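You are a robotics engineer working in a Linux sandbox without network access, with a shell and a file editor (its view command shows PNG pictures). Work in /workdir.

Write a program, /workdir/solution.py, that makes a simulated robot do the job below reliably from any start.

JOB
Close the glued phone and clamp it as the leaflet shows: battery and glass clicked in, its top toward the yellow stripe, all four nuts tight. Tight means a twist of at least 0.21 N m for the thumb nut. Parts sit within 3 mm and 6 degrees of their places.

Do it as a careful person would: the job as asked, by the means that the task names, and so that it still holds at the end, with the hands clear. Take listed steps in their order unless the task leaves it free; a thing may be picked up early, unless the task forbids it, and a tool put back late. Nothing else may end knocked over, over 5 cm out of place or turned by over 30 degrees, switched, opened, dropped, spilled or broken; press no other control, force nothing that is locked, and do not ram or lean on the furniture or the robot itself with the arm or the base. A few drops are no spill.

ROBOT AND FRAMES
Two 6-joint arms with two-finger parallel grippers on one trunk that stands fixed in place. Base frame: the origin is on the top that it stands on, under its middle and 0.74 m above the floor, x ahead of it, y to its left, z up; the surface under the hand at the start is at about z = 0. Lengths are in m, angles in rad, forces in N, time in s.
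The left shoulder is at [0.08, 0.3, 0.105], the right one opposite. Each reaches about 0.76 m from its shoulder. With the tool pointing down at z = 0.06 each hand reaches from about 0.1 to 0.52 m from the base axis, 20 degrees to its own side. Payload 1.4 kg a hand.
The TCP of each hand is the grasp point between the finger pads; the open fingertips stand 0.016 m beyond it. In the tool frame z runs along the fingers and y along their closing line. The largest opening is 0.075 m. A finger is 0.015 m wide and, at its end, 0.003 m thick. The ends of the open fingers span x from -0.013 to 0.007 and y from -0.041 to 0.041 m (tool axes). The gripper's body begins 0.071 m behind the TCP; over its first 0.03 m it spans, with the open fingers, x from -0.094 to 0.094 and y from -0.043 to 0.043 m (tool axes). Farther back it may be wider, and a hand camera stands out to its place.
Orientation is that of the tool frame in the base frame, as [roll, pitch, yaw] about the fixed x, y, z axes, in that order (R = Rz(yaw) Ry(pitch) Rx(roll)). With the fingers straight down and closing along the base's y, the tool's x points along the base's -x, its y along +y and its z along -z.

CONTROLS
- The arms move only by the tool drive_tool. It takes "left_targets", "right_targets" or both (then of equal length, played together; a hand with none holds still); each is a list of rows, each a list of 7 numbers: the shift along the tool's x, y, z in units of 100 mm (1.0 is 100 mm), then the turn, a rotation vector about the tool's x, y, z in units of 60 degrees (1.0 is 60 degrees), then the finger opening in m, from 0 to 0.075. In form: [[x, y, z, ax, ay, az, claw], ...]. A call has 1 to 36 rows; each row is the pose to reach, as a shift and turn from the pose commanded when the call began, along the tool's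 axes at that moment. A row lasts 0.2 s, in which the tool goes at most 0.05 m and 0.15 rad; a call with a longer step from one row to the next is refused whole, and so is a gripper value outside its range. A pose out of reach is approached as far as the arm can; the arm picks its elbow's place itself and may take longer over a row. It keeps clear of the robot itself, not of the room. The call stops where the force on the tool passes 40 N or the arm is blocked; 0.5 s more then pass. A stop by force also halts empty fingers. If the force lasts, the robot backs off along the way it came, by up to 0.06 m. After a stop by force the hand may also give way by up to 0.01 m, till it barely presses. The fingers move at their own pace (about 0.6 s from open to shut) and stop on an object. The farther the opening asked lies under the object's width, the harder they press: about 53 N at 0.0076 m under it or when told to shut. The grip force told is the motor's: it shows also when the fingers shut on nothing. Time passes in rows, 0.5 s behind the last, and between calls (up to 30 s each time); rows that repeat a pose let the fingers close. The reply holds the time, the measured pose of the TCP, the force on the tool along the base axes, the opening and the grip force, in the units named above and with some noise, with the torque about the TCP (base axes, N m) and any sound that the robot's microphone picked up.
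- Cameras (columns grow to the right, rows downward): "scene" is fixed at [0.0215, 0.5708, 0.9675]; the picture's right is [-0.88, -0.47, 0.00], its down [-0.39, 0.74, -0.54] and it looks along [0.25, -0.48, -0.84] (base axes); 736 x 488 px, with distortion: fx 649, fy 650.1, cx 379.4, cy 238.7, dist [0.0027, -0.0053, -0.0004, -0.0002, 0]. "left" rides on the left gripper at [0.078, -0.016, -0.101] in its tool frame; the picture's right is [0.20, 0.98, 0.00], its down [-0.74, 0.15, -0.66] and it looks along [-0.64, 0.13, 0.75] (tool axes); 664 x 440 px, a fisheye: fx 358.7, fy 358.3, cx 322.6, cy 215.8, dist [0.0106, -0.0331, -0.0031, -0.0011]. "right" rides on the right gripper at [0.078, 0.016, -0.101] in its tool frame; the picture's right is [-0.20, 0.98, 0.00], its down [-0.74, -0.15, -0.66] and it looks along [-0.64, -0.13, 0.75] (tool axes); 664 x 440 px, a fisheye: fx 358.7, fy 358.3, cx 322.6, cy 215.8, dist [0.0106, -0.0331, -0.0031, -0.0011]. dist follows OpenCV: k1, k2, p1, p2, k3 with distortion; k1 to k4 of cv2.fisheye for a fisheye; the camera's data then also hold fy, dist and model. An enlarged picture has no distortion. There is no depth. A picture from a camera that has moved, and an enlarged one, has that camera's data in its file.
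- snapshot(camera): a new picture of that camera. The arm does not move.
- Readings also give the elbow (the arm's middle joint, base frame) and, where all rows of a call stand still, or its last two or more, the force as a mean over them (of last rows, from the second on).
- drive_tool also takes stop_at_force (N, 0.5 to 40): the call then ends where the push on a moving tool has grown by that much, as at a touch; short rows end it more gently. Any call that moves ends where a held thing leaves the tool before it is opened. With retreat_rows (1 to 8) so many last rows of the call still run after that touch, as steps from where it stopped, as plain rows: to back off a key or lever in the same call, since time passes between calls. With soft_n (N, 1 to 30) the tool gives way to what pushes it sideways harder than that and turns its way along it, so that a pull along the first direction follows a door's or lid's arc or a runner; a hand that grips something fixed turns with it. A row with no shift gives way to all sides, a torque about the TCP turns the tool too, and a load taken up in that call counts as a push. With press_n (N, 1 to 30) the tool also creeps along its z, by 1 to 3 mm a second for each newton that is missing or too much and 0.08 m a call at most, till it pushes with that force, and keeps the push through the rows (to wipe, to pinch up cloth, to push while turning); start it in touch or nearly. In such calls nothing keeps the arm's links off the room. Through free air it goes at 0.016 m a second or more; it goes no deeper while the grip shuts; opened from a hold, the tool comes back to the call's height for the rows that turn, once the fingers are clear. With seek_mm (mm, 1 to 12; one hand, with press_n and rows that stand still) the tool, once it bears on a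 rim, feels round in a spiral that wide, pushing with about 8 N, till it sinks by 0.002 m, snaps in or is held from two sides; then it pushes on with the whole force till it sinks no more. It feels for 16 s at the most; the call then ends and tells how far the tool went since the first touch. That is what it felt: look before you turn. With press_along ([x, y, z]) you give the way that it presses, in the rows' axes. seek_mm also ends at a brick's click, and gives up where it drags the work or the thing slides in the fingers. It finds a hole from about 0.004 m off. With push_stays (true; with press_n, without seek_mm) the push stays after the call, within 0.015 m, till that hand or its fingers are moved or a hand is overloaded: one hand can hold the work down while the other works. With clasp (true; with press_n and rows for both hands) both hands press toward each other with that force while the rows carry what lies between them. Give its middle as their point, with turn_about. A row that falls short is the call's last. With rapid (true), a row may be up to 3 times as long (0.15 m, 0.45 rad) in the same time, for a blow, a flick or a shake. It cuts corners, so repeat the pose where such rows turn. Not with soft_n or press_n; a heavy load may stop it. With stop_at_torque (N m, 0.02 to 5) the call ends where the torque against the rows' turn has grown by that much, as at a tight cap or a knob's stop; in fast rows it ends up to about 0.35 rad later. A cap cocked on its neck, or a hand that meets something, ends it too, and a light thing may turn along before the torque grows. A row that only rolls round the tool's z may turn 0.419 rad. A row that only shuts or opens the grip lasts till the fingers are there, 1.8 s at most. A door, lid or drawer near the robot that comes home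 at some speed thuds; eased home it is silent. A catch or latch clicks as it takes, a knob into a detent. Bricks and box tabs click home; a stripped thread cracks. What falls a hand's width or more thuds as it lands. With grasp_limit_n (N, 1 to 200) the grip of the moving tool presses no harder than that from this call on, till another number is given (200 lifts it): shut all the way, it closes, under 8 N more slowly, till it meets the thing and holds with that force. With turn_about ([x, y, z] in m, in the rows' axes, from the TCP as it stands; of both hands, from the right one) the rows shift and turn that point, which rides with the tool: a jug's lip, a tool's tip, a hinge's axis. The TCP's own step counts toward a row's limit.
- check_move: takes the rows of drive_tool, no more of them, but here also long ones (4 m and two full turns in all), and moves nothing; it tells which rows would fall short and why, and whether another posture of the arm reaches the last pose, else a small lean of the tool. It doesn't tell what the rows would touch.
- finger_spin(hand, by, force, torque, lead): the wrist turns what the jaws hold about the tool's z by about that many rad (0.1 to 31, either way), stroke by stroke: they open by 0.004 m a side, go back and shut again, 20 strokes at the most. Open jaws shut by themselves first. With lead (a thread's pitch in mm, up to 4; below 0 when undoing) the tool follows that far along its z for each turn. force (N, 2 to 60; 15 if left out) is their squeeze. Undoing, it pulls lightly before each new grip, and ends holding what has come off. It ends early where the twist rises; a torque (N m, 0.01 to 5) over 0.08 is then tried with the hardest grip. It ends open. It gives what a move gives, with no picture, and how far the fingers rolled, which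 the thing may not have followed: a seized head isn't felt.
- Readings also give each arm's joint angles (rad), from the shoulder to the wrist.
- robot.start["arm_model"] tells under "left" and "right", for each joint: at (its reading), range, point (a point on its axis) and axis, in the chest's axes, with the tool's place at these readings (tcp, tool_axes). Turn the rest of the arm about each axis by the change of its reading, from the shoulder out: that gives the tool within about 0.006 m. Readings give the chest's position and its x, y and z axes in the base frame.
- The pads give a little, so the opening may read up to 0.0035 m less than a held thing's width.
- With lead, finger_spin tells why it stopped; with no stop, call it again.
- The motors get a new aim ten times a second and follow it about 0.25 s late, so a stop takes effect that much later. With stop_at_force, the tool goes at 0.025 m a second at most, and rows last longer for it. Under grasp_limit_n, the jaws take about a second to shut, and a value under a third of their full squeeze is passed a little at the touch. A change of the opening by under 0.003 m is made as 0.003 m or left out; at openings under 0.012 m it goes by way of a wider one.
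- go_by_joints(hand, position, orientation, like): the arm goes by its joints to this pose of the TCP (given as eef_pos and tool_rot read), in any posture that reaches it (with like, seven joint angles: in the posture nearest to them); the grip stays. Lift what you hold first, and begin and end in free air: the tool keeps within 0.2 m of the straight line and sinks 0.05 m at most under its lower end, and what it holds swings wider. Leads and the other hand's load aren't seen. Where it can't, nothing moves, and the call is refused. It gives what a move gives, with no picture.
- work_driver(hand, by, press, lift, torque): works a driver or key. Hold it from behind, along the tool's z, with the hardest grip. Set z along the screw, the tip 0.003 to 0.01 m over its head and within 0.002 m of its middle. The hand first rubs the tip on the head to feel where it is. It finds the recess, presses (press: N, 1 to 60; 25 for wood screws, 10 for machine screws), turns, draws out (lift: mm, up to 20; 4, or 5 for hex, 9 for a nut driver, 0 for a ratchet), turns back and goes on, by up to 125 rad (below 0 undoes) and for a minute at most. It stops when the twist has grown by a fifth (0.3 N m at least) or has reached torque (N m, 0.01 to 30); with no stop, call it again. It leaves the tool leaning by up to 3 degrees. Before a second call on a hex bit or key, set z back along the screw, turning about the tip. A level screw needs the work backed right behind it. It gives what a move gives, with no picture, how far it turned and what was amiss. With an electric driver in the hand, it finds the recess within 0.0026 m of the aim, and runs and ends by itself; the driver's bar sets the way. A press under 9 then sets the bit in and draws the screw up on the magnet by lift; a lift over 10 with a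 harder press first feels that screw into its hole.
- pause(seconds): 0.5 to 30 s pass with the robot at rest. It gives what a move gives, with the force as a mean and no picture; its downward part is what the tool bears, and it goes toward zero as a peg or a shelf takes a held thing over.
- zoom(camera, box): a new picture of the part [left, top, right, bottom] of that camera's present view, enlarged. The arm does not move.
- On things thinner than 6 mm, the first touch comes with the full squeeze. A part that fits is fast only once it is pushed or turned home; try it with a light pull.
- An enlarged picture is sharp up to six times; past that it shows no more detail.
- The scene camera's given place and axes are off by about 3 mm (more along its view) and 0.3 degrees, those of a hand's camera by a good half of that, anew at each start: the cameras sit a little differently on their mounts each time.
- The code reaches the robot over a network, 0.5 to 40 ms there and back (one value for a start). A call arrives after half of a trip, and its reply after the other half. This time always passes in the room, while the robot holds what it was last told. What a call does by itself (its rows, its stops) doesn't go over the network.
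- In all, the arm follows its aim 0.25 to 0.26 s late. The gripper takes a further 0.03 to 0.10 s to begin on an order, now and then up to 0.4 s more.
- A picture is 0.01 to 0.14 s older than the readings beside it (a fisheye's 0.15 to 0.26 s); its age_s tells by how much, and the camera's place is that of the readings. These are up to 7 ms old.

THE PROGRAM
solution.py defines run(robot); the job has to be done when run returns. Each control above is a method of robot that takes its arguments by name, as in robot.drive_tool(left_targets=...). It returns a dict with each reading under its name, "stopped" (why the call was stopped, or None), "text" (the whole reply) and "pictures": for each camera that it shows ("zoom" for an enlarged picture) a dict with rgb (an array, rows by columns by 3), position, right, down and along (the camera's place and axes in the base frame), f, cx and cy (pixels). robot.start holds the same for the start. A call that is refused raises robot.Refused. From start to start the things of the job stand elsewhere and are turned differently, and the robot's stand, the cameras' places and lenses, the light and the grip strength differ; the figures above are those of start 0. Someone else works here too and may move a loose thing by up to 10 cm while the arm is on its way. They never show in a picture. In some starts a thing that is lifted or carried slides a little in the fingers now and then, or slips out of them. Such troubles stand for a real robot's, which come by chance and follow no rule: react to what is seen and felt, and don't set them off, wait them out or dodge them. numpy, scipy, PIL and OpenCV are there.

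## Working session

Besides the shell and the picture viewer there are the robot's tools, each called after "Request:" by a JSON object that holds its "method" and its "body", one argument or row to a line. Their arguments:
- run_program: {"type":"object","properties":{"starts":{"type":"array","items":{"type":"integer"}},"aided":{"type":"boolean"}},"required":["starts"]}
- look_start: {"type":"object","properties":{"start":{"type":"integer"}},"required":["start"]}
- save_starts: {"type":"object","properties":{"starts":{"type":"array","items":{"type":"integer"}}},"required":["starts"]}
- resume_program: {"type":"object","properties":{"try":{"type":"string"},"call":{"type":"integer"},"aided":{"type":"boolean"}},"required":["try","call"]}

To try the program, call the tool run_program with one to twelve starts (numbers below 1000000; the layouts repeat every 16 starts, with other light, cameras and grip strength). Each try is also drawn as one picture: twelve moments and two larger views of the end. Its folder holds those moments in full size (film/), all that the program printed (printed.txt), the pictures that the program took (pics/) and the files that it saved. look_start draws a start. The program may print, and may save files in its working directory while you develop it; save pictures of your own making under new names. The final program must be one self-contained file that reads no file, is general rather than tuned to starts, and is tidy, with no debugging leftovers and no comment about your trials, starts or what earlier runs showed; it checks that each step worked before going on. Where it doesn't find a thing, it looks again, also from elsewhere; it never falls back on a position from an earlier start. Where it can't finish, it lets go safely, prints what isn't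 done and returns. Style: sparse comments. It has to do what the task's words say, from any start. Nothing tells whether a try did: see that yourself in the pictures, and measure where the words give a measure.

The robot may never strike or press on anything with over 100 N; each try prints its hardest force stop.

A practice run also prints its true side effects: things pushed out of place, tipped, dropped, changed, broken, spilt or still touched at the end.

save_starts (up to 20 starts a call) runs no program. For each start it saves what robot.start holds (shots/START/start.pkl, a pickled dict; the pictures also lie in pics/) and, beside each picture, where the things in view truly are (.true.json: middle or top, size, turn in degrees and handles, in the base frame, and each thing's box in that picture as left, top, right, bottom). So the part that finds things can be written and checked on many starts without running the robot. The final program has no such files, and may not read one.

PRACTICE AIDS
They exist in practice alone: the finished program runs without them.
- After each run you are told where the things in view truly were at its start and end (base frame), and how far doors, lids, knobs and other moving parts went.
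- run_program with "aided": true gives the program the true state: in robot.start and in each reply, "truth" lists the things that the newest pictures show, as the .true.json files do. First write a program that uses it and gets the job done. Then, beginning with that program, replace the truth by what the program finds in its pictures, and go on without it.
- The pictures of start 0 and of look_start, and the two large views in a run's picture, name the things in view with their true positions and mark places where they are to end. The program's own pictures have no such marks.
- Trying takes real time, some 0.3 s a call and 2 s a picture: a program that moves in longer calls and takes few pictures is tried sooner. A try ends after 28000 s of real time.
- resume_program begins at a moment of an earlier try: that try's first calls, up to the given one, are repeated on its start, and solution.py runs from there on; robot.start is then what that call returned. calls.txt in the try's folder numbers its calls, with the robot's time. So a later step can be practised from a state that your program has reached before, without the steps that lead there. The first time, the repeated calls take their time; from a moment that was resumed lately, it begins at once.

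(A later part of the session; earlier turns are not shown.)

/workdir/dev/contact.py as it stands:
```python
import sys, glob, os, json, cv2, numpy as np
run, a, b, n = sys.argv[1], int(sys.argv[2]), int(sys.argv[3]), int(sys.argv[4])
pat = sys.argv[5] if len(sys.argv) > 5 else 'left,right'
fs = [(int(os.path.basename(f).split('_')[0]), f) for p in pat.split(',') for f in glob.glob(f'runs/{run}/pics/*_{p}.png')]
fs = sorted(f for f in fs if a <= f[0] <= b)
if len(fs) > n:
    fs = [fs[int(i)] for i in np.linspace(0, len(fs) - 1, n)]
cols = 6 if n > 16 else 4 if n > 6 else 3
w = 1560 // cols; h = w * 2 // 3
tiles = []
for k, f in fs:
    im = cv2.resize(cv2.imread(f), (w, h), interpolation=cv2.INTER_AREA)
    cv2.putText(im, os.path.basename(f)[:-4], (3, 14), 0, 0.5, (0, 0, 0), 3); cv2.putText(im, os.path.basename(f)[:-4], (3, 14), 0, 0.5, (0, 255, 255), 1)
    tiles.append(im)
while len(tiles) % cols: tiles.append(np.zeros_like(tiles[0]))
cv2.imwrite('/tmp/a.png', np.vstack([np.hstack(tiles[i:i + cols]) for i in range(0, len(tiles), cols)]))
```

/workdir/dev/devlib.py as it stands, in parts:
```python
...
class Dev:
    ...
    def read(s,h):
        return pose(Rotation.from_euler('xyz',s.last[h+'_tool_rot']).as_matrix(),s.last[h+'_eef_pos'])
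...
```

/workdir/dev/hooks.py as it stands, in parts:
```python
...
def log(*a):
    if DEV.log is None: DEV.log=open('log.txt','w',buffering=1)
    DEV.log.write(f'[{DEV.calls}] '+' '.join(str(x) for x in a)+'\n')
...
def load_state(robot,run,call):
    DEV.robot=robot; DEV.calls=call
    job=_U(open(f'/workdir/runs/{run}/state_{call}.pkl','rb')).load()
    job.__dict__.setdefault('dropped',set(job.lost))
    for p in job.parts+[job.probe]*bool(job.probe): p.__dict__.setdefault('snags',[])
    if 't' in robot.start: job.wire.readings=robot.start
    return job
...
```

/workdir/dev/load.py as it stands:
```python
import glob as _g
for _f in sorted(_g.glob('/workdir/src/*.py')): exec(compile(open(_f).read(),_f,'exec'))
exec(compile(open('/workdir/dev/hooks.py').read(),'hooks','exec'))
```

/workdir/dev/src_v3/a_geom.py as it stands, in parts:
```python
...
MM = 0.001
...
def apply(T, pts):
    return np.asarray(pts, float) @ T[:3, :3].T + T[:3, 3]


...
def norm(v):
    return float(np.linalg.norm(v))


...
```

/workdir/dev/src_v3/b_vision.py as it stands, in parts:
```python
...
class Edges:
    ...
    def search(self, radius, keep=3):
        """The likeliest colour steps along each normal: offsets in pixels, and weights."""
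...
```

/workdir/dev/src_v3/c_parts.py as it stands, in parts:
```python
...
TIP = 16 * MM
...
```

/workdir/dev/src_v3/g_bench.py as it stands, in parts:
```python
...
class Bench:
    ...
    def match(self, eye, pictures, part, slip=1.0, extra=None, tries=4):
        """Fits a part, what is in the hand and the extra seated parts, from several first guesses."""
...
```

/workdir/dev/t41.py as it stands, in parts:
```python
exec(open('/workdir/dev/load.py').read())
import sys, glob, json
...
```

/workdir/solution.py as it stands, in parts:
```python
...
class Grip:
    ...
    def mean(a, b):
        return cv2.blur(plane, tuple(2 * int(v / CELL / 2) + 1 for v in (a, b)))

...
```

Request:
{"method": "run_program", "body": {
  "starts": [302,306,49,102,0],
  "aided": true
}}

```text
start 302: the program ran to its end; ended at 143 s after 92 calls; force stops 0; side effects: none; picture: runs/035_start302/film.png
truly, at the start (base frame, m): clamp base middle [0.372, 0.115, 0.03], turned 85.0 degrees; end cradle middle [0.236, 0.134, 0.011], turned -64.0 degrees; end cradle middle [0.3, -0.052, 0.011], turned -94.0 degrees; stop sleeve middle [0.479, 0.569, 0.014], turned -5.0 degrees; stop sleeve middle [0.398, 0.535, 0.014], turned 109.0 degrees; stop sleeve middle [0.191, -0.116, 0.014], turned -32.0 degrees; stop sleeve middle [0.245, 0.059, 0.014], turned 156.0 degrees; clamp bar middle [0.239, 0.299, 0.005], turned 0.0 degrees; clamp bar middle [0.485, -0.276, 0.005], turned -116.0 degrees; glued phone middle [0.37, 0.366, 0.016], turned -77.0 degrees; pressure pad middle [0.32, -0.196, 0.016], turned 162.0 degrees; thumb nut middle [0.497, 0.089, 0.008], turned -94.0 degrees; thumb nut middle [0.185, 0.451, 0.008], turned -62.0 degrees; thumb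 nut middle [0.122, -0.026, 0.008], turned -52.0 degrees; thumb nut middle [0.22, -0.318, 0.008], turned -36.0 degrees; slim battery pack middle [0.406, -0.105, 0.014], turned -90.0 degrees
truly, at the end (base frame, m): clamp base middle [0.372, 0.115, 0.03], turned 85.0 degrees; end cradle middle [0.236, 0.134, 0.011], turned -64.0 degrees; end cradle middle [0.3, -0.052, 0.011], turned -94.0 degrees; stop sleeve middle [0.479, 0.569, 0.014], turned -5.0 degrees; stop sleeve middle [0.398, 0.535, 0.014], turned 109.0 degrees; stop sleeve middle [0.191, -0.116, 0.014], turned -32.0 degrees; stop sleeve middle [0.245, 0.059, 0.014], turned 156.0 degrees; clamp bar middle [0.239, 0.299, 0.005], turned 0.0 degrees; clamp bar middle [0.485, -0.276, 0.005], turned -116.0 degrees; glued phone middle [0.37, 0.366, 0.016], turned -77.0 degrees; pressure pad middle [0.32, -0.196, 0.016], turned 162.0 degrees; thumb nut middle [0.497, 0.089, 0.008], turned -94.0 degrees; thumb nut middle [0.185, 0.451, 0.008], turned -62.0 degrees; thumb nut middle [0.122, -0.026, 0.008], turned -52.0 degrees; thumb nut middle [0.22, -0.318, 0.008], turned -36.0 degrees; slim battery pack middle [0.406, -0.105, 0.014], turned -90.0 degrees

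start 306: the program ran to its end; ended at 133 s after 83 calls; force stops 0; side effects: none; picture: runs/035_start306/film.png
truly, at the start (base frame, m): clamp base middle [0.438, -0.102, 0.03], turned 163.0 degrees; end cradle middle [0.234, 0.033, 0.011], turned -168.0 degrees; end cradle middle [0.154, -0.151, 0.011], turned -80.0 degrees; stop sleeve middle [0.374, 0.026, 0.014], turned 99.0 degrees; stop sleeve middle [0.61, 0.271, 0.014], turned -105.0 degrees; stop sleeve middle [0.127, -0.396, 0.014], turned -4.0 degrees; stop sleeve middle [0.162, -0.056, 0.014], turned 27.0 degrees; clamp bar middle [0.48, 0.381, 0.005], turned 37.0 degrees; clamp bar middle [0.32, -0.416, 0.005], turned -90.0 degrees; glued phone middle [0.39, 0.155, 0.016], turned -89.0 degrees; pressure pad middle [0.435, -0.486, 0.013], turned 34.0 degrees; thumb nut middle [0.279, -0.192, 0.008], turned -52.0 degrees; thumb nut middle [0.264, 0.212, 0.008], turned 122.0 degrees; thumb nut middle [0.174, -0.309, 0.008], turned -55.0 degrees; thumb nut middle [0.172, -0.507, 0.008], turned 18.0 degrees; slim battery pack middle [0.378, -0.303, 0.014], turned -89.0 degrees
truly, at the end (base frame, m): clamp base middle [0.438, -0.102, 0.03], turned 163.0 degrees; end cradle middle [0.234, 0.033, 0.011], turned -168.0 degrees; end cradle middle [0.154, -0.151, 0.011], turned -80.0 degrees; stop sleeve middle [0.374, 0.026, 0.014], turned 99.0 degrees; stop sleeve middle [0.61, 0.271, 0.014], turned -105.0 degrees; stop sleeve middle [0.127, -0.396, 0.014], turned -4.0 degrees; stop sleeve middle [0.162, -0.056, 0.014], turned 27.0 degrees; clamp bar middle [0.48, 0.381, 0.005], turned 37.0 degrees; clamp bar middle [0.32, -0.416, 0.005], turned -90.0 degrees; glued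 phone middle [0.39, 0.155, 0.016], turned -89.0 degrees; pressure pad middle [0.435, -0.486, 0.013], turned 34.0 degrees; thumb nut middle [0.279, -0.192, 0.008], turned -52.0 degrees; thumb nut middle [0.264, 0.212, 0.008], turned 122.0 degrees; thumb nut middle [0.174, -0.309, 0.008], turned -55.0 degrees; thumb nut middle [0.172, -0.507, 0.008], turned 18.0 degrees; slim battery pack middle [0.378, -0.303, 0.014], turned -89.0 degrees

start 49: the program ran to its end; ended at 134 s after 84 calls; force stops 0; side effects: none; picture: runs/035_start49/film.png
truly, at the start (base frame, m): clamp base middle [0.39, -0.139, 0.03], turned 9.0 degrees; end cradle middle [0.183, 0.253, 0.011], turned -154.0 degrees; end cradle middle [0.175, -0.378, 0.011], turned -64.0 degrees; stop sleeve middle [0.126, -0.134, 0.014], turned 135.0 degrees; stop sleeve middle [0.315, 0.357, 0.014], turned -106.0 degrees; stop sleeve middle [0.21, -0.219, 0.014], turned 19.0 degrees; stop sleeve middle [0.223, -0.49, 0.014], turned 20.0 degrees; clamp bar middle [0.429, 0.275, 0.005], turned -119.0 degrees; clamp bar middle [0.293, -0.438, 0.005], turned 22.0 degrees; glued phone middle [0.308, 0.063, 0.016], turned -79.0 degrees; pressure pad middle [0.495, -0.511, 0.013], turned -146.0 degrees; thumb nut middle [0.195, -0.139, 0.008], turned 101.0 degrees; thumb nut middle [0.181, 0.057, 0.008], turned -110.0 degrees; thumb nut middle [0.274, -0.292, 0.008], turned -163.0 degrees; thumb nut middle [0.146, -0.208, 0.008], turned 109.0 degrees; slim battery pack middle [0.403, -0.354, 0.014], turned -90.0 degrees
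truly, at the end (base frame, m): clamp base middle [0.39, -0.139, 0.03], turned 9.0 degrees; end cradle middle [0.183, 0.253, 0.011], turned -154.0 degrees; end cradle middle [0.175, -0.378, 0.011], turned -64.0 degrees; stop sleeve middle [0.126, -0.134, 0.014], turned 135.0 degrees; stop sleeve middle [0.315, 0.357, 0.014], turned -106.0 degrees; stop sleeve middle [0.21, -0.219, 0.014], turned 19.0 degrees; stop sleeve middle [0.223, -0.49, 0.014], turned 20.0 degrees; clamp bar middle [0.429, 0.275, 0.005], turned -119.0 degrees; clamp bar middle [0.293, -0.438, 0.005], turned 22.0 degrees; glued phone middle [0.308, 0.063, 0.016], turned -79.0 degrees; pressure pad middle [0.495, -0.511, 0.013], turned -146.0 degrees; thumb nut middle [0.195, -0.139, 0.008], turned 101.0 degrees; thumb nut middle [0.181, 0.057, 0.008], turned -110.0 degrees; thumb nut middle [0.274, -0.292, 0.008], turned -163.0 degrees; thumb nut middle [0.146, -0.208, 0.008], turned 109.0 degrees; slim battery pack middle [0.403, -0.354, 0.014], turned -90.0 degrees

start 102: the program ran to its end; ended at 136 s after 87 calls; force stops 0; side effects: none; picture: runs/035_start102/film.png
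truly, at the start (base frame, m): clamp base middle [0.376, 0.052, 0.03], turned -166.0 degrees; end cradle middle [0.14, -0.018, 0.011], turned -85.0 degrees; end cradle middle [0.26, -0.117, 0.011], turned -11.0 degrees; stop sleeve middle [0.159, 0.056, 0.014], turned -67.0 degrees; stop sleeve middle [0.295, 0.217, 0.014], turned 81.0 degrees; stop sleeve middle [0.487, -0.363, 0.014], turned 108.0 degrees; clamp bar middle [0.288, 0.458, 0.005], turned -131.0 degrees; clamp bar middle [0.356, -0.318, 0.005], turned -93.0 degrees; glued phone middle [0.413, 0.265, 0.016], turned -90.0 degrees; pressure pad middle [0.339, -0.319, 0.023], turned -135.0 degrees; thumb nut middle [0.439, 0.447, 0.008], turned 47.0 degrees; thumb nut middle [0.196, 0.226, 0.008], turned -89.0 degrees; thumb nut middle [0.532, -0.018, 0.008], turned -86.0 degrees; thumb nut middle [0.256, -0.246, 0.008], turned -135.0 degrees; slim battery pack middle [0.403, -0.17, 0.014], turned -93.0 degrees; front glass middle [0.509, 0.265, 0.014], turned -90.0 degrees
truly, at the end (base frame, m): clamp base middle [0.376, 0.052, 0.03], turned -166.0 degrees; end cradle middle [0.14, -0.018, 0.011], turned -85.0 degrees; end cradle middle [0.26, -0.117, 0.011], turned -11.0 degrees; stop sleeve middle [0.159, 0.056, 0.014], turned -67.0 degrees; stop sleeve middle [0.295, 0.217, 0.014], turned 81.0 degrees; stop sleeve middle [0.181, -0.192, 0.014], turned 25.0 degrees; stop sleeve middle [0.487, -0.363, 0.014], turned 108.0 degrees; clamp bar middle [0.288, 0.458, 0.005], turned -131.0 degrees; clamp bar middle [0.356, -0.318, 0.005], turned -93.0 degrees; glued phone middle [0.413, 0.265, 0.016], turned -90.0 degrees; pressure pad middle [0.339, -0.319, 0.023], turned -135.0 degrees; thumb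 nut middle [0.439, 0.447, 0.008], turned 47.0 degrees; thumb nut middle [0.196, 0.226, 0.008], turned -89.0 degrees; thumb nut middle [0.532, -0.018, 0.008], turned -86.0 degrees; thumb nut middle [0.256, -0.246, 0.008], turned -135.0 degrees; slim battery pack middle [0.403, -0.17, 0.014], turned -93.0 degrees

start 0: the program ran to its end; ended at 130 s after 80 calls; force stops 0; side effects: none; picture: runs/035_start0/film.png
truly, at the start (base frame, m): clamp base middle [0.376, 0.03, 0.03], turned -90.0 degrees; end cradle middle [0.496, 0.082, 0.011], turned 13.0 degrees; end cradle middle [0.222, 0.094, 0.011], turned -105.0 degrees; stop sleeve middle [0.36, 0.38, 0.014], turned 50.0 degrees; stop sleeve middle [0.472, 0.464, 0.014], turned 61.0 degrees; stop sleeve middle [0.255, -0.178, 0.014], turned -89.0 degrees; stop sleeve middle [0.178, -0.176, 0.014], turned 157.0 degrees; clamp bar middle [0.601, 0.401, 0.005], turned -67.0 degrees; clamp bar middle [0.368, -0.428, 0.005], turned -69.0 degrees; glued phone middle [0.408, 0.26, 0.016], turned -88.0 degrees; pressure pad middle [0.516, -0.329, 0.013], turned -178.0 degrees; thumb nut middle [0.201, 0.297, 0.008], turned 78.0 degrees; thumb nut middle [0.152, -0.008, 0.008], turned 117.0 degrees; thumb nut middle [0.484, -0.071, 0.008], turned -132.0 degrees; thumb nut middle [0.259, -0.104, 0.008], turned -29.0 degrees; slim battery pack middle [0.396, -0.199, 0.014], turned -92.0 degrees
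truly, at the end (base frame, m): clamp base middle [0.376, 0.03, 0.03], turned -90.0 degrees; end cradle middle [0.496, 0.082, 0.011], turned 13.0 degrees; end cradle middle [0.222, 0.094, 0.011], turned -105.0 degrees; stop sleeve middle [0.36, 0.38, 0.014], turned 50.0 degrees; stop sleeve middle [0.472, 0.464, 0.014], turned 61.0 degrees; stop sleeve middle [0.255, -0.178, 0.014], turned -89.0 degrees; stop sleeve middle [0.178, -0.176, 0.014], turned 157.0 degrees; clamp bar middle [0.601, 0.401, 0.005], turned -67.0 degrees; clamp bar middle [0.368, -0.428, 0.005], turned -69.0 degrees; glued phone middle [0.408, 0.26, 0.016], turned -88.0 degrees; pressure pad middle [0.516, -0.329, 0.013], turned -178.0 degrees; thumb nut middle [0.201, 0.297, 0.008], turned 78.0 degrees; thumb nut middle [0.152, -0.008, 0.008], turned 117.0 degrees; thumb nut middle [0.484, -0.071, 0.008], turned -132.0 degrees; thumb nut middle [0.259, -0.104, 0.008], turned -29.0 degrees; slim battery pack middle [0.396, -0.199, 0.014], turned -92.0 degrees
```

```bash
cd /workdir && cp dev/final_v3.py solution.py && cat > dev/t43.py <<'EOF'
import pickle,glob,numpy as np
np.set_printoptions(precision=2,suppress=True,linewidth=220)
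D=np.pi/180
for f in sorted(glob.glob('runs/035_start*/lag.pkl')):
    data=pickle.load(open(f,'rb'))
    for arm in('left','right'):
        ms=[d for d in data if d['arm']==arm and 'q' in d and 'travel' not in d['tag']]
        dq=np.array([d['q']-d['q0'] for d in ms])/D; r=np.array([d['rows'][-1]-d['q'] for d in ms])/D
        out=[]
        for j in range(6):
            p,n=dq[:,j]>0.15,dq[:,j]<-0.15
            out.append(f"j{j+1} +{r[p,j].mean() if p.any() else np.nan:+.2f}({r[p,j].std() if p.any() else 0:.2f}) -{r[n,j].mean() if n.any() else np.nan:+.2f}({r[n,j].std() if n.any() else 0:.2f})")
        low=np.array([d['miss'][:3] for d in data if d['arm']==arm and d['tag']=='low'])
        print(f.split('/')[1][4:],arm[0],' '.join(out),'low xy',np.hypot(*low[:,:2].T).mean().round(1),'z',low[:,2].mean().round(1))
data=pickle.load(open('runs/035_start302/lag.pkl','rb'))
for d in data[:50]:
    if 'q' in d: print(d['tag'].ljust(9),len(d['rows']),'dcmd',(d['rows'][-1]-d['c0'])/D,'dq',(d['q']-d['q0'])/D,'res',(d['rows'][-1]-d['q'])/D)
    else: print('   ',d['tag'],d['miss'])
EOF
python3 dev/t43.py
```

```text
start0 l j1 ++0.36(0.19) -+0.01(0.12) j2 ++0.39(0.15) --0.35(0.13) j3 ++0.48(0.22) --0.43(0.31) j4 ++0.19(0.21) --0.31(0.19) j5 ++0.36(0.08) --0.22(0.18) j6 ++0.42(0.18) --0.10(0.13) low xy 0.5 z 0.6
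start0 r j1 ++0.16(0.10) --0.11(0.14) j2 ++0.32(0.10) --0.46(0.20) j3 ++0.40(0.19) --0.40(0.18) j4 ++0.25(0.13) --0.30(0.22) j5 ++0.25(0.12) --0.30(0.06) j6 ++0.23(0.24) --0.24(0.14) low xy 0.4 z 0.3
start102 l j1 ++0.26(0.06) --0.06(0.09) j2 ++0.31(0.11) --0.46(0.09) j3 ++0.32(0.20) --0.42(0.23) j4 ++0.17(0.18) --0.22(0.19) j5 ++0.27(0.09) --0.20(0.16) j6 ++0.34(0.14) --0.23(0.22) low xy 0.4 z 0.6
start102 r j1 ++0.14(0.10) --0.17(0.10) j2 ++0.23(0.42) --0.43(0.06) j3 ++0.30(0.13) --0.48(0.26) j4 ++0.21(0.20) --0.23(0.15) j5 ++0.15(0.11) --0.24(0.10) j6 ++0.26(0.11) --0.31(0.12) low xy 0.7 z 0.6
start302 l j1 ++0.14(0.08) --0.16(0.17) j2 ++0.27(0.16) --0.51(0.28) j3 ++0.26(0.30) --0.48(0.23) j4 ++0.35(0.21) --0.16(0.22) j5 ++0.14(0.14) --0.31(0.10) j6 ++0.12(0.14) --0.35(0.21) low xy 0.6 z 0.7
start302 r j1 ++0.03(0.10) --0.14(0.18) j2 ++0.24(0.11) --0.55(0.19) j3 ++0.41(0.22) --0.46(0.28) j4 ++0.26(0.26) --0.28(0.21) j5 ++0.31(0.10) --0.36(0.13) j6 ++0.31(0.19) --0.26(0.22) low xy 0.7 z 0.4
start306 l j1 ++0.18(0.09) --0.16(0.12) j2 ++0.45(0.04) --0.46(0.17) j3 ++0.33(0.19) --0.49(0.17) j4 ++0.26(0.16) --0.26(0.17) j5 ++0.22(0.16) --0.30(0.25) j6 ++0.30(0.18) --0.28(0.12) low xy 0.3 z 0.5
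start306 r j1 ++0.11(0.09) --0.15(0.08) j2 ++0.32(0.07) --0.52(0.10) j3 ++0.44(0.21) --0.39(0.15) j4 ++0.18(0.12) --0.36(0.16) j5 ++0.28(0.15) --0.33(0.15) j6 ++0.28(0.16) --0.25(0.18) low xy 0.4 z 0.3
start49 l j1 ++0.20(0.07) -+0.03(0.12) j2 ++0.35(0.01) --0.55(0.19) j3 ++0.29(0.25) --0.34(0.21) j4 ++0.22(0.13) --0.29(0.18) j5 ++0.26(0.10) --0.24(0.09) j6 ++0.25(0.15) --0.21(0.17) low xy 0.7 z 0.8
start49 r j1 ++0.13(0.11) --0.07(0.11) j2 ++0.34(0.11) --0.38(0.03) j3 ++0.32(0.24) --0.45(0.29) j4 ++0.31(0.25) --0.28(0.21) j5 ++0.24(0.09) --0.32(0.18) j6 ++0.17(0.17) --0.33(0.17) low xy 0.5 z 0.6
0 travel  18 dcmd [-15.85  -3.86   1.26   2.43  -0.9   94.21] dq [-15.57  -3.47   1.22   2.56  -0.56  94.04] res [-0.28 -0.39  0.04 -0.13 -0.34  0.17]
0 go      4 dcmd [ 0.   -0.11  2.65 -3.54  0.05 -0.8 ] dq [-0.01 -0.1   2.31 -3.42  0.02 -0.12] res [-0.23 -0.4   0.4  -0.26 -0.2  -0.46]
    settled [-0.47 -0.23 -0.   -0.08  0.1   0.04]
0 down    6 dcmd [ 0.    0.04  2.05 -2.05  0.78 -0.04] dq [-0.11  0.04  2.18 -2.08  0.56 -0.28] res [-0.12 -0.4   0.27 -0.23  0.02 -0.22]
    low [ 0.38  0.87  0.71  0.11 -0.05  0.01]
0 go      4 dcmd [ 0.49  0.08 -3.09  3.05 -0.83  0.47] dq [ 0.28 -0.03 -2.6   2.6  -0.51  0.16] res [ 0.09 -0.3  -0.22  0.22 -0.3   0.09]
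    settled [-0.22  0.42 -1.   -0.03  0.1   0.01]
0 down    6 dcmd [ 0.31  0.05  3.09 -3.05  0.4   0.37] dq [ 0.14  0.01  2.72 -2.85 -0.05  0.09] res [ 0.26 -0.25  0.15  0.03  0.16  0.36]
    low [-0.56 -0.21  1.06 -0.07  0.14 -0.  ]
0 go      4 dcmd [ 0.    0.08 -3.09  3.05  0.64  0.  ] dq [ 0.08  0.01 -2.31  2.44  0.51  0.07] res [ 0.18 -0.18 -0.63  0.63  0.29  0.29]
    settled [ 0.09  0.08  0.04  0.06 -0.02 -0.01]
0 down    5 dcmd [-0.11  0.05  3.09 -3.05 -0.48 -0.07] dq [ 0.13  0.03  2.2  -2.35 -0.11  0.36] res [-0.06 -0.16  0.26 -0.06 -0.09 -0.14]
    low [-0.92 -0.52  0.72  0.1   0.11  0.22]
1 travel  18 dcmd [ 16.05 -19.44  18.77   1.36  -0.48 -94.04] dq [ 15.99 -19.    18.88   1.23  -0.5  -93.8 ] res [ 0.   -0.6   0.14  0.06 -0.07 -0.38]
1 go      4 dcmd [-0.8   0.52  2.42 -3.5   0.96  0.  ] dq [-0.44 -0.18  2.57 -3.31  0.7  -0.09] res [-0.29  0.1  -0.01 -0.13  0.31 -0.22]
1 settle  3 dcmd [ 0.   -0.89  0.   -0.41  0.    1.  ] dq [-0.05 -0.14 -0.09 -0.18  0.17  0.54] res [-0.24 -0.65  0.08 -0.36  0.14  0.24]
    settled [0.05 0.55 0.36 0.21 0.37 0.22]
1 down    5 dcmd [ 0.    1.58  1.9  -1.64 -1.04 -1.  ] dq [-0.12  0.41  1.94 -2.07 -0.59 -0.52] res [-0.12  0.52  0.04  0.07 -0.31 -0.24]
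    low [-0.06  0.24  1.7  -0.04  0.04  0.01]
1 go      4 dcmd [ 0.46 -1.01 -2.94  3.04  0.27  0.4 ] dq [ 0.26 -0.11 -2.19  2.69  0.12  0.07] res [ 0.07 -0.38 -0.72  0.42 -0.16  0.09]
    settled [ 0.53  0.24  0.78 -0.04 -0.21  0.01]
1 down    5 dcmd [ 0.34  0.2   2.94 -3.04  0.27  0.4 ] dq [ 0.26  0.03  1.92 -2.4  -0.    0.14] res [ 0.16 -0.21  0.3  -0.22  0.11  0.35]
    low [-0.06 -0.27  0.41 -0.04  0.05 -0.07]
1 go      4 dcmd [-0.24 -0.33 -2.94  3.04  0.27  0.03] dq [-0.23 -0.01 -1.97  2.26  0.06  0.18] res [ 0.15 -0.53 -0.67  0.56  0.33  0.21]
    settled [ 0.25 -0.37  0.19 -0.04 -0.05  0.05]
1 down    5 dcmd [-0.24  1.01  2.94 -3.04  0.23 -0.59] dq [-0.11  0.01  2.2  -2.61  0.13 -0.11] res [ 0.01  0.47  0.08  0.13  0.43 -0.28]
    low [-0.57 -0.24  1.12 -0.    0.26  0.05]
2 travel  16 dcmd [  7.13  20.39 -30.57  10.27  -0.   -93.61] dq [  6.88  20.53 -30.14  10.19   0.44 -93.62] res [ 0.25  0.33 -0.35  0.21 -0.01 -0.27]
2 go      4 dcmd [-0.   -1.13  3.73 -3.56 -1.04  0.2 ] dq [ 0.19 -0.1   3.13 -3.21 -0.76 -0.15] res [ 0.09 -0.8   0.38 -0.28 -0.25  0.06]
2 settle  3 dcmd [ 0.   -0.    0.    0.    1.23  0.94] dq [-0.07 -0.23  0.65 -0.58  0.79  0.91] res [ 0.16 -0.57 -0.27  0.29  0.2   0.09]
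2 settle  3 dcmd [ 0.   -0.44  0.    0.   -1.04 -1.  ] dq [ 0.09 -0.09  0.09  0.15 -0.51 -0.6 ] res [ 0.08 -0.92 -0.36  0.15 -0.33 -0.3 ]
2 settle  3 dcmd [ 0.   -0.17  0.    0.    0.   -0.46] dq [-0.03 -0.35 -0.28  0.17 -0.14 -0.32] res [ 0.11 -0.74 -0.07 -0.02 -0.19 -0.45]
2 settle  3 dcmd [0.   0.   0.   0.   1.07 1.21] dq [-0.02 -0.16  0.25 -0.19  0.69  0.49] res [ 0.13 -0.58 -0.33  0.17  0.2   0.27]
    settled [ 0.17  0.53 -0.82  0.32  0.53 -0.04]
2 down    6 dcmd [-0.74  1.59  2.07 -2.05 -1.27 -0.48] dq [-0.37  0.63  1.34 -1.57 -0.67 -0.08] res [-0.24  0.38  0.41 -0.31 -0.41 -0.13]
    low [-0.07 -0.4   0.15 -0.    0.01  0.02]
2 go      4 dcmd [-0.06  0.01 -3.11  3.05  0.   -0.4 ] dq [-0.01 -0.01 -2.17  2.35  0.01 -0.01] res [-0.29  0.4  -0.53  0.39 -0.42 -0.52]
    settled [-0.   -0.   -0.01 -0.    0.   -0.  ]
2 down    6 dcmd [ 0.   -0.14  3.11 -3.05  0.    0.  ] dq [-0.06 -0.05  1.93 -2.24 -0.02 -0.06] res [-0.23  0.3   0.66 -0.43 -0.4  -0.46]
    low [-0.16 -0.02 -0.04 -0.    0.02 -0.  ]
2 go      4 dcmd [ 0.    0.01 -3.11  3.05  0.    0.  ] dq [-0.03  0.17 -2.38  2.56 -0.09 -0.03] res [-0.2   0.14 -0.08  0.06 -0.3  -0.43]
    settled [-0.13 -0.18 -0.71 -0.04 -0.07  0.  ]
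2 down    6 dcmd [ 0.   -0.88  3.11 -3.05  0.35  0.  ] dq [-0.11 -0.01  2.16 -2.41  0.21 -0.11] res [-0.09 -0.73  0.87 -0.58 -0.17 -0.33]
    low [-1.11  0.43 -0.25 -0.06  0.11  0.11]
3 travel  12 dcmd [-12.86 -15.37  15.04   1.34   0.35  50.51] dq [-12.39 -15.58  15.71   0.75   0.27  50.41] res [-0.56 -0.53  0.2   0.   -0.09 -0.22]
3 go      4 dcmd [-0.    0.42  2.43 -3.49 -0.7  -0.84] dq [-0.06  0.03  2.11 -3.25 -0.24 -0.58] res [-0.45 -0.18  0.57 -0.32 -0.47 -0.44]
    settled [-0.14  0.02 -0.24  0.01  0.08  0.  ]
3 down    6 dcmd [ 0.    0.77  1.91 -2.03 -0.   -0.  ] dq [-0.17 -0.01  2.5  -2.33 -0.09 -0.05] res [-0.28  0.6  -0.03 -0.03 -0.37 -0.38]
    low [ 0.78 -0.08  1.9  -0.01 -0.13 -0.  ]
3 go      4 dcmd [ 0.   -0.9  -2.95  3.03  0.    0.  ] dq [-0.02  0.01 -2.31  2.66 -0.21 -0.02] res [-0.26 -0.31 -0.66  0.34 -0.16 -0.36]
```

```bash
cd /workdir && cat > dev/t44.py <<'EOF'
import re,sys,numpy as np
for run in sys.argv[1:]:
    out={'left':[], 'right':[]}; arm=None; fresh=False
    for l in open(f'runs/{run}/log.txt'):
        m=re.match(r'\[(\d+)\] TAKE <(.*?) (left|right)',l)
        if m: arm=m.group(3); fresh='t'+m.group(2)[:3]
        m=re.match(r'\[(\d+)\] INSERT (left|right)',l)
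        if m: arm=m.group(2); fresh='i'
        m=re.match(r'\[(\d+)\] (PRESS|TIGHTEN|ENGAGE)',l)
        if m: fresh=False; out[arm].append(m.group(2)[:3])
        m=re.search(r'STOP.*\((left|right)',l)
        if m: out[m.group(1)].append('STOP')
        m=re.search(r'settle (\d+) \[(.*?)\] -> ',l)
        if m and fresh:
            a=np.array(m.group(2).split(),float); out[arm].append(f"{fresh}({a[0]:.0f},{a[1]:.0f},{a[2]:.0f})"); fresh=False
    for a in out: print(run,a[0],' '.join(out[a]).replace('-0,','0,').replace('-0)','0)'))
EOF
python3 dev/t44.py 034_start302 034_start306 024_start111 023_start49 024_start102 024_start106 031_start220; grep -h TEXT runs/0[23]*/log.txt | sed 's/^\[[0-9]*\] //; s/[-0-9.]\+/N/g' | sort | uniq -c | sort -rn | head -20 | cut -c1-260
```

```text
034_start302 l tcra(-1,-1,-1) i(-1,0,0) tcra(-1,-1,0) i(0,-2,2) tpho(0,0,0) i(1,-1,1) tgla(-2,-1,-1) i(1,0,-1) PRE tsle(1,-1,0) i(1,0,0) tsle(-2,0,0) i(1,0,1) tsle(0,-1,1) i(2,0,1) tsle(-1,0,0) i(-1,0,-1) tbar(0,-2,0) i(-1,0,4) tbar(-2,-2,2) i(0,0,2) tnut(-2,-1,0) i(-1,-1,1) ENG TIG tnut(1,-2,4) i(0,0,2) ENG TIG tnut(1,-1,0) tnut(1,0,0) STOP ttop(0,0,0)
034_start302 r tbat(-1,2,0) i(0,0,2) PRE tpad(0,0,0) i(2,1,6) tbar(0,-1,2) tnut(1,1,0) i(0,0,4) ENG TIG ttop(1,-1,2) tnut(0,-2,1) i(-3,0,3) ENG TIG TIG TIG TIG TIG
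034_start306 l tgla(-1,0,-1) tsle(1,0,2) i(0,-2,2) tbar(-1,0,0) tnut(-1,1,1) i(0,1,-1) ENG TIG
034_start306 r tcra(1,0,0) i(1,-2,1) tcra(0,1,1) i(-1,-1,-1) tpho(-1,1,-1) i(1,-1,0) tbat(0,1,0) i(0,0,3) PRE tgla(-1,1,0) i(1,-1,1) PRE tpad(0,0,-1) i(0,2,5) tsle(1,0,1) i(0,-1,1) tsle(-1,0,0) i(1,-3,2) tsle(1,-1,2) i(1,0,1) tbar(0,0,0) STOP tbar(0,-1,0) STOP tbar(0,0,1) i(-2,3,2) tbar(-3,1,-1) i(0,0,3) tnut(-1,-2,0) i(0,2,1) ENG TIG tnut(1,0,0) i(-1,0,-1) ENG TIG tnut(0,0,0) tnut(0,0,0) i(0,0,3) ENG TIG TIG TIG TIG TIG
024_start111 l tcra(-2,1,0) i(3,1,3) tpho(-1,2,0) i(0,0,8) tgla(0,2,-1) tsle(0,0,1) i(0,1,6) tsle(1,0,2) i(0,0,4) tbar(-1,3,1) i(2,-1,3) tnut(-1,1,0) i(0,0,3) ENG TIG tnut(1,0,1)
024_start111 r tcra(0,0,0) tcra(0,-1,0) i(2,1,3) tbat(0,1,1) i(0,0,1) PRE tgla(-1,1,1) i(1,0,2) PRE tpad(0,0,0) i(2,1,6) tsle(1,1,1) i(-2,1,0) tsle(1,0,0) i(-1,1,1) tbar(1,2,1) i(2,-1,2) tnut(-1,0,0) i(-1,2,2) ENG TIG tnut(0,-2,0) i(-1,-2,-1) ENG TIG tnut(-2,3,-2) i(-3,-2,2) ENG TIG TIG TIG TIG TIG
023_start49 l tcra(0,-2,1) tgla(-1,0,0) tsle(2,-1,1) i(1,1,2) tbar(-1,0,0) i(0,1,8)
023_start49 r tcra(0,0,2) i(2,0,2) tcra(1,2,2) i(1,1,4) tpho(-1,0,1) tpho(-1,2,1) i(1,0,2) tbat(1,0,0) i(-1,0,0) PRE tgla(-2,-1,0) i(1,0,0) PRE tpad(0,-1,0) i(1,1,2) tsle(0,1,1) i(0,0,2) tsle(-1,2,0) i(0,-1,1) tsle(0,0,0) i(-1,1,4) tbar(2,1,0) i(0,1,4) tnut(0,0,1) i(-2,-1,1) ENG TIG TIG TIG TIG TIG TIG TIG TIG TIG tnut(0,0,0) i(0,-2,1) ENG TIG TIG TIG tnut(-1,0,0) i(0,0,2) ENG TIG TIG TIG TIG TIG TIG TIG TIG TIG tnut(-2,2,0) i(0,0,0) ENG TIG TIG TIG TIG TIG TIG TIG TIG TIG
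024_start102 l tcra(0,0,0) i(-1,0,1) tcra(1,0,4) i(0,-1,4) tpho(-1,0,1) i(0,-1,3) tgla(-2,-2,-2) i(0,0,3) PRE tsle(0,0,1) i(-2,0,0) tsle(-1,-2,0) i(0,0,3) tbar(0,1,2) i(0,0,4) tnut(0,1,2) i(0,2,2) ENG TIG tnut(0,0,1) i(0,0,3) ENG TIG
024_start102 r tbat(-1,1,0) i(0,0,1) PRE tpad(1,0,2) i(2,0,6) tsle(1,0,0) i(0,1,1) tsle(0,0,0) i(1,-1,2) tbar(0,1,1) i(0,-1,4) tnut(0,0,1) i(0,0,4) ENG TIG tnut(-1,2,0) i(0,2,3) ENG TIG TIG TIG TIG TIG
024_start106 l tcra(0,1,0) i(1,0,0) tpho(0,-1,0) i(-1,-1,2) tgla(0,-1,0) i(0,0,3) PRE tsle(1,2,2) i(0,1,1) tsle(0,0,1) i(0,-1,2) tsle(1,0,0) i(-1,0,1) tbar(0,1,0) i(0,-1,2) tnut(0,1,0) i(0,0,1) ENG TIG tnut(0,2,1) i(0,0,4) ENG TIG
024_start106 r tcra(-1,0,2) tcra(1,0,0) i(0,0,4) tbat(-1,2,1) i(0,1,2) PRE tpad(-1,-2,1) i(0,0,6) tsle(0,2,1) i(0,0,1) tbar(0,2,1) i(-1,0,3) tnut(-1,1,1) i(0,0,4) ENG TIG tnut(1,0,1) i(0,0,4) ENG TIG TIG TIG TIG TIG
031_start220 l tpho(0,-1,0) tpho(-1,0,0) i(0,-1,9) tgla(0,-1,1)
031_start220 r tcra(1,0,-1) i(2,1,1) tcra(0,-2,-1) tcra(1,0,0) i(1,0,2) tbat(0,1,0) tbat(1,0,1) i(0,0,2) PRE tgla(-1,2,0) i(0,0,0) PRE tpad(1,1,0) i(0,0,1) tsle(2,0,2) tsle(0,2,0) tsle(0,0,1) i(1,0,1) tsle(0,1,1) i(1,1,1) tsle(0,1,0) i(0,1,2) tsle(0,0,1) ttop(0,-1,0) ttop(0,0,0) tsle(0,2,2) i(0,0,1) tbar(-2,-2,0) tbar(0,1,1) tbar(0,1,0) i(0,0,0) tbar(-1,-1,-2) i(1,1,2) tnut(-1,1,1) tnut(-1,-1,1) tnut(-1,-2,6) i(-1,1,-1) ENG TIG tnut(0,0,1) tnut(0,-1,2) i(0,0,2) ENG TIG tnut(1,0,1) i(0,-1,1) ENG TIG tnut(1,0,2) i(1,1,0) ENG TIG TIG TIG TIG TIG
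    872 TEXT right hand would fall short: row N (row N: joint N at its end (N is at the shoulder); short by N m and N rad; another posture of the arm reaches the last pose)
    228 TEXT right hand would fall short: row N, N, N, N, N, N, N, N, N (row N: joint N at its end (N is at the shoulder); short by N m and N rad; another posture of the arm reaches the last pose)
    206 TEXT right hand would fall short: row N, N, N, N, N, N, N, N, N, N (row N: joint N at its end (N is at the shoulder); short by N m and N rad; another posture of the arm reaches the last pose)
    181 TEXT right hand would fall short: row N, N, N, N, N, N, N, N, N, N, N (row N: joint N at its end (N is at the shoulder); short by N m and N rad; another posture of the arm reaches the last pose)
    161 TEXT right hand would fall short: row N, N, N, N, N, N (row N: joint N at its end (N is at the shoulder); short by N m and N rad; another posture of the arm reaches the last pose)
    158 TEXT left hand would fall short: row N (row N: joint N at its end (N is at the shoulder); short by N m and N rad; another posture of the arm reaches the last pose)
    130 TEXT right hand would fall short: row N, N, N, N, N (row N: joint N at its end (N is at the shoulder); short by N m and N rad; another posture of the arm reaches the last pose)
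    128 TEXT heard: snap
     99 TEXT right hand would fall short: row N, N, N, N, N, N, N, N (row N: joint N at its end (N is at the shoulder); short by N m and N rad; another posture of the arm reaches the last pose)
     92 TEXT left hand would fall short: row N (row N: joint N, N at its end (N is at the shoulder); short by N m and N rad; another posture of the arm reaches the last pose)
     83 TEXT right hand would fall short: row N, N, N, N, N, N, N (row N: joint N at its end (N is at the shoulder); short by N m and N rad; another posture of the arm reaches the last pose)
     67 TEXT right hand would fall short: row N, N (row N: joint N at its end (N is at the shoulder); short by N m and N rad; another posture of the arm reaches the last pose)
     61 TEXT right hand would fall short: row N, N, N, N (row N: joint N at its end (N is at the shoulder); short by N m and N rad; another posture of the arm reaches the last pose)
     51 TEXT right hand would fall short: row N, N, N (row N: joint N at its end (N is at the shoulder); short by N m and N rad; another posture of the arm reaches the last pose)
     44 TEXT right hand would fall short: row N, N, N, N, N, N, N, N, N (row N: joint N, N at its end (N is at the shoulder); short by N m and N rad; another posture of the arm reaches the last pose)
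     41 TEXT right hand would fall short: row N, N, N, N, N, N, N, N, N, N, N (row N: joint N, N at its end (N is at the shoulder); short by N m and N rad; another posture of the arm reaches the last pose)
     36 TEXT right hand would fall short: row N, N, N, N, N, N, N, N, N, N, N, N (row N: joint N at its end (N is at the shoulder); short by N m and N rad; another posture of the arm reaches the last pose)
     29 TEXT right hand would fall short: row N, N, N, N, N, N, N, N, N, N, N, N, N, N (row N: joint N at its end (N is at the shoulder); short by N m and N rad; another posture of the arm reaches the last pose)
     27 TEXT right hand would fall short: row N, N, N, N, N, N (row N: joint N, N at its end (N is at the shoulder); short by N m and N rad; another posture of the arm reaches the last pose)
     20 TEXT right hand would fall short: row N, N, N, N, N, N, N, N (row N: joint N, N at its end (N is at the shoulder); short by N m and N rad; another posture of the arm reaches the last pose)
```

```bash
cd /workdir && cat > dev/t45.py <<'EOF'
exec(open('/workdir/dev/load.py').read())
import sys, glob, re
class R: start={}
for run in sys.argv[1:]:
    stops=[(int(m.group(1)),m.group(2)) for m in (re.search(r'\[(\d+)\] STOP.*\((left|right)',l) for l in open(f'runs/{run}/log.txt')) if m]
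    calls=sorted(int(f.split('_')[-1][:-4]) for f in glob.glob(f'runs/{run}/state_*.pkl'))
    for side in {s for _,s in stops}:
        out=[]; last=None
        for c in calls:
            job=load_state(R,run,c); arm=job.arms[side=='right']
            if not arm.busy or arm.held: continue
            d=(apply(arm.command,[0,0,TIP])-apply(arm.reading,[0,0,TIP]))/MM
            if last is None or norm(d-last)>0.3: out.append((c,f'({d[0]:.0f},{d[1]:.0f},{d[2]:.0f})'.replace('-0','0')))
            last=d
        print(run,side,' '.join(t for _,t in sorted(out+[(c,'STOP') for c,s in stops if s==side])))
EOF
python3 dev/t45.py 034_start306 034_start302 024_start103 024_start105 024_start109
for s in 300 301 302 303 304 305 306 307 308 309 310 311; do awk -v s=$s 'BEGIN{printf "%s:",s} {a[NR]=$4; t[NR]=$2} $4=="pause" && a[NR-1]=="pause" {printf " %d",NR} END{print ""}' runs/033_start$s/calls.txt; done
```

```text
034_start306 right (2,1,1) (2,1,7) (0,-2,-3) (1,1,8) (0,0,-2) (2,0,8) (1,0,-2) (1,0,5) (0,0,-1) (1,0,7) (1,0,-1) (1,1,8) STOP (1,0,3) STOP (1,0,3) (2,-2,6) (0,0,0) (1,0,1) (2,1,6) (1,0,8) (1,-1,9) (0,0,-2) (1,-1,2) (-2,0,-4) (-2,0,-2) (-1,1,-2) (-1,1,4) (-1,-1,-1)
034_start302 left (-3,0,-4) (1,-2,7) (1,-2,7) (3,-1,7) (2,-1,6) (3,-1,7) (1,-2,7) (1,-1,4) (1,-2,8) (1,-2,6) (2,-2,6) (0,-1,-1) (1,-1,4) (0,-2,4) (1,0,5) (0,0,4) (-1,-1,-3) (0,0,-2) (0,0,6) (1,-2,6) STOP (1,-1,0) (4,-3,7) (1,-2,3) (0,-2,-2) (1,1,-2) (2,-1,5) (-1,1,1)
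024_start103 left (1,-2,0) (0,-1,1) (1,0,6) (0,1,-2) (2,0,10) STOP (2,1,6) (1,1,-3) (1,-1,10) (0,-1,-2) (1,1,7) (1,0,-1) (1,0,-1)
024_start105 right (0,-1,1) (1,1,5) (1,-1,-2) (1,0,7) (2,-1,7) (1,0,7) (2,0,6) (1,1,6) (1,0,5) (2,-1,4) (1,0,5) (1,1,5) (2,1,7) (2,1,8) (0,0,0) STOP (0,-1,6) STOP (1,0,-2) (1,-1,6) STOP (1,0,5) (1,0,6) (1,-1,6) (1,0,5) (1,0,5) (-1,-1,4) (1,-2,-2) (0,0,-2) (1,1,-2) (0,1,4) (1,-1,-3) (0,0,-1)
024_start109 left (1,1,0) (1,0,4) STOP (0,0,4) (2,0,7) (1,-1,6) (1,-1,4) (0,0,5) (1,-1,5) (1,-1,-1) (2,0,5) (1,-1,6) (1,0,4) (1,-1,5) (1,1,4)
300:
301:
302:
303:
304:
305:
306:
307:
308:
309:
310:
311:
```

```bash
cd /workdir && python3 dev/contact.py 033_start302 100 535 48
```

```text
(no output)
```

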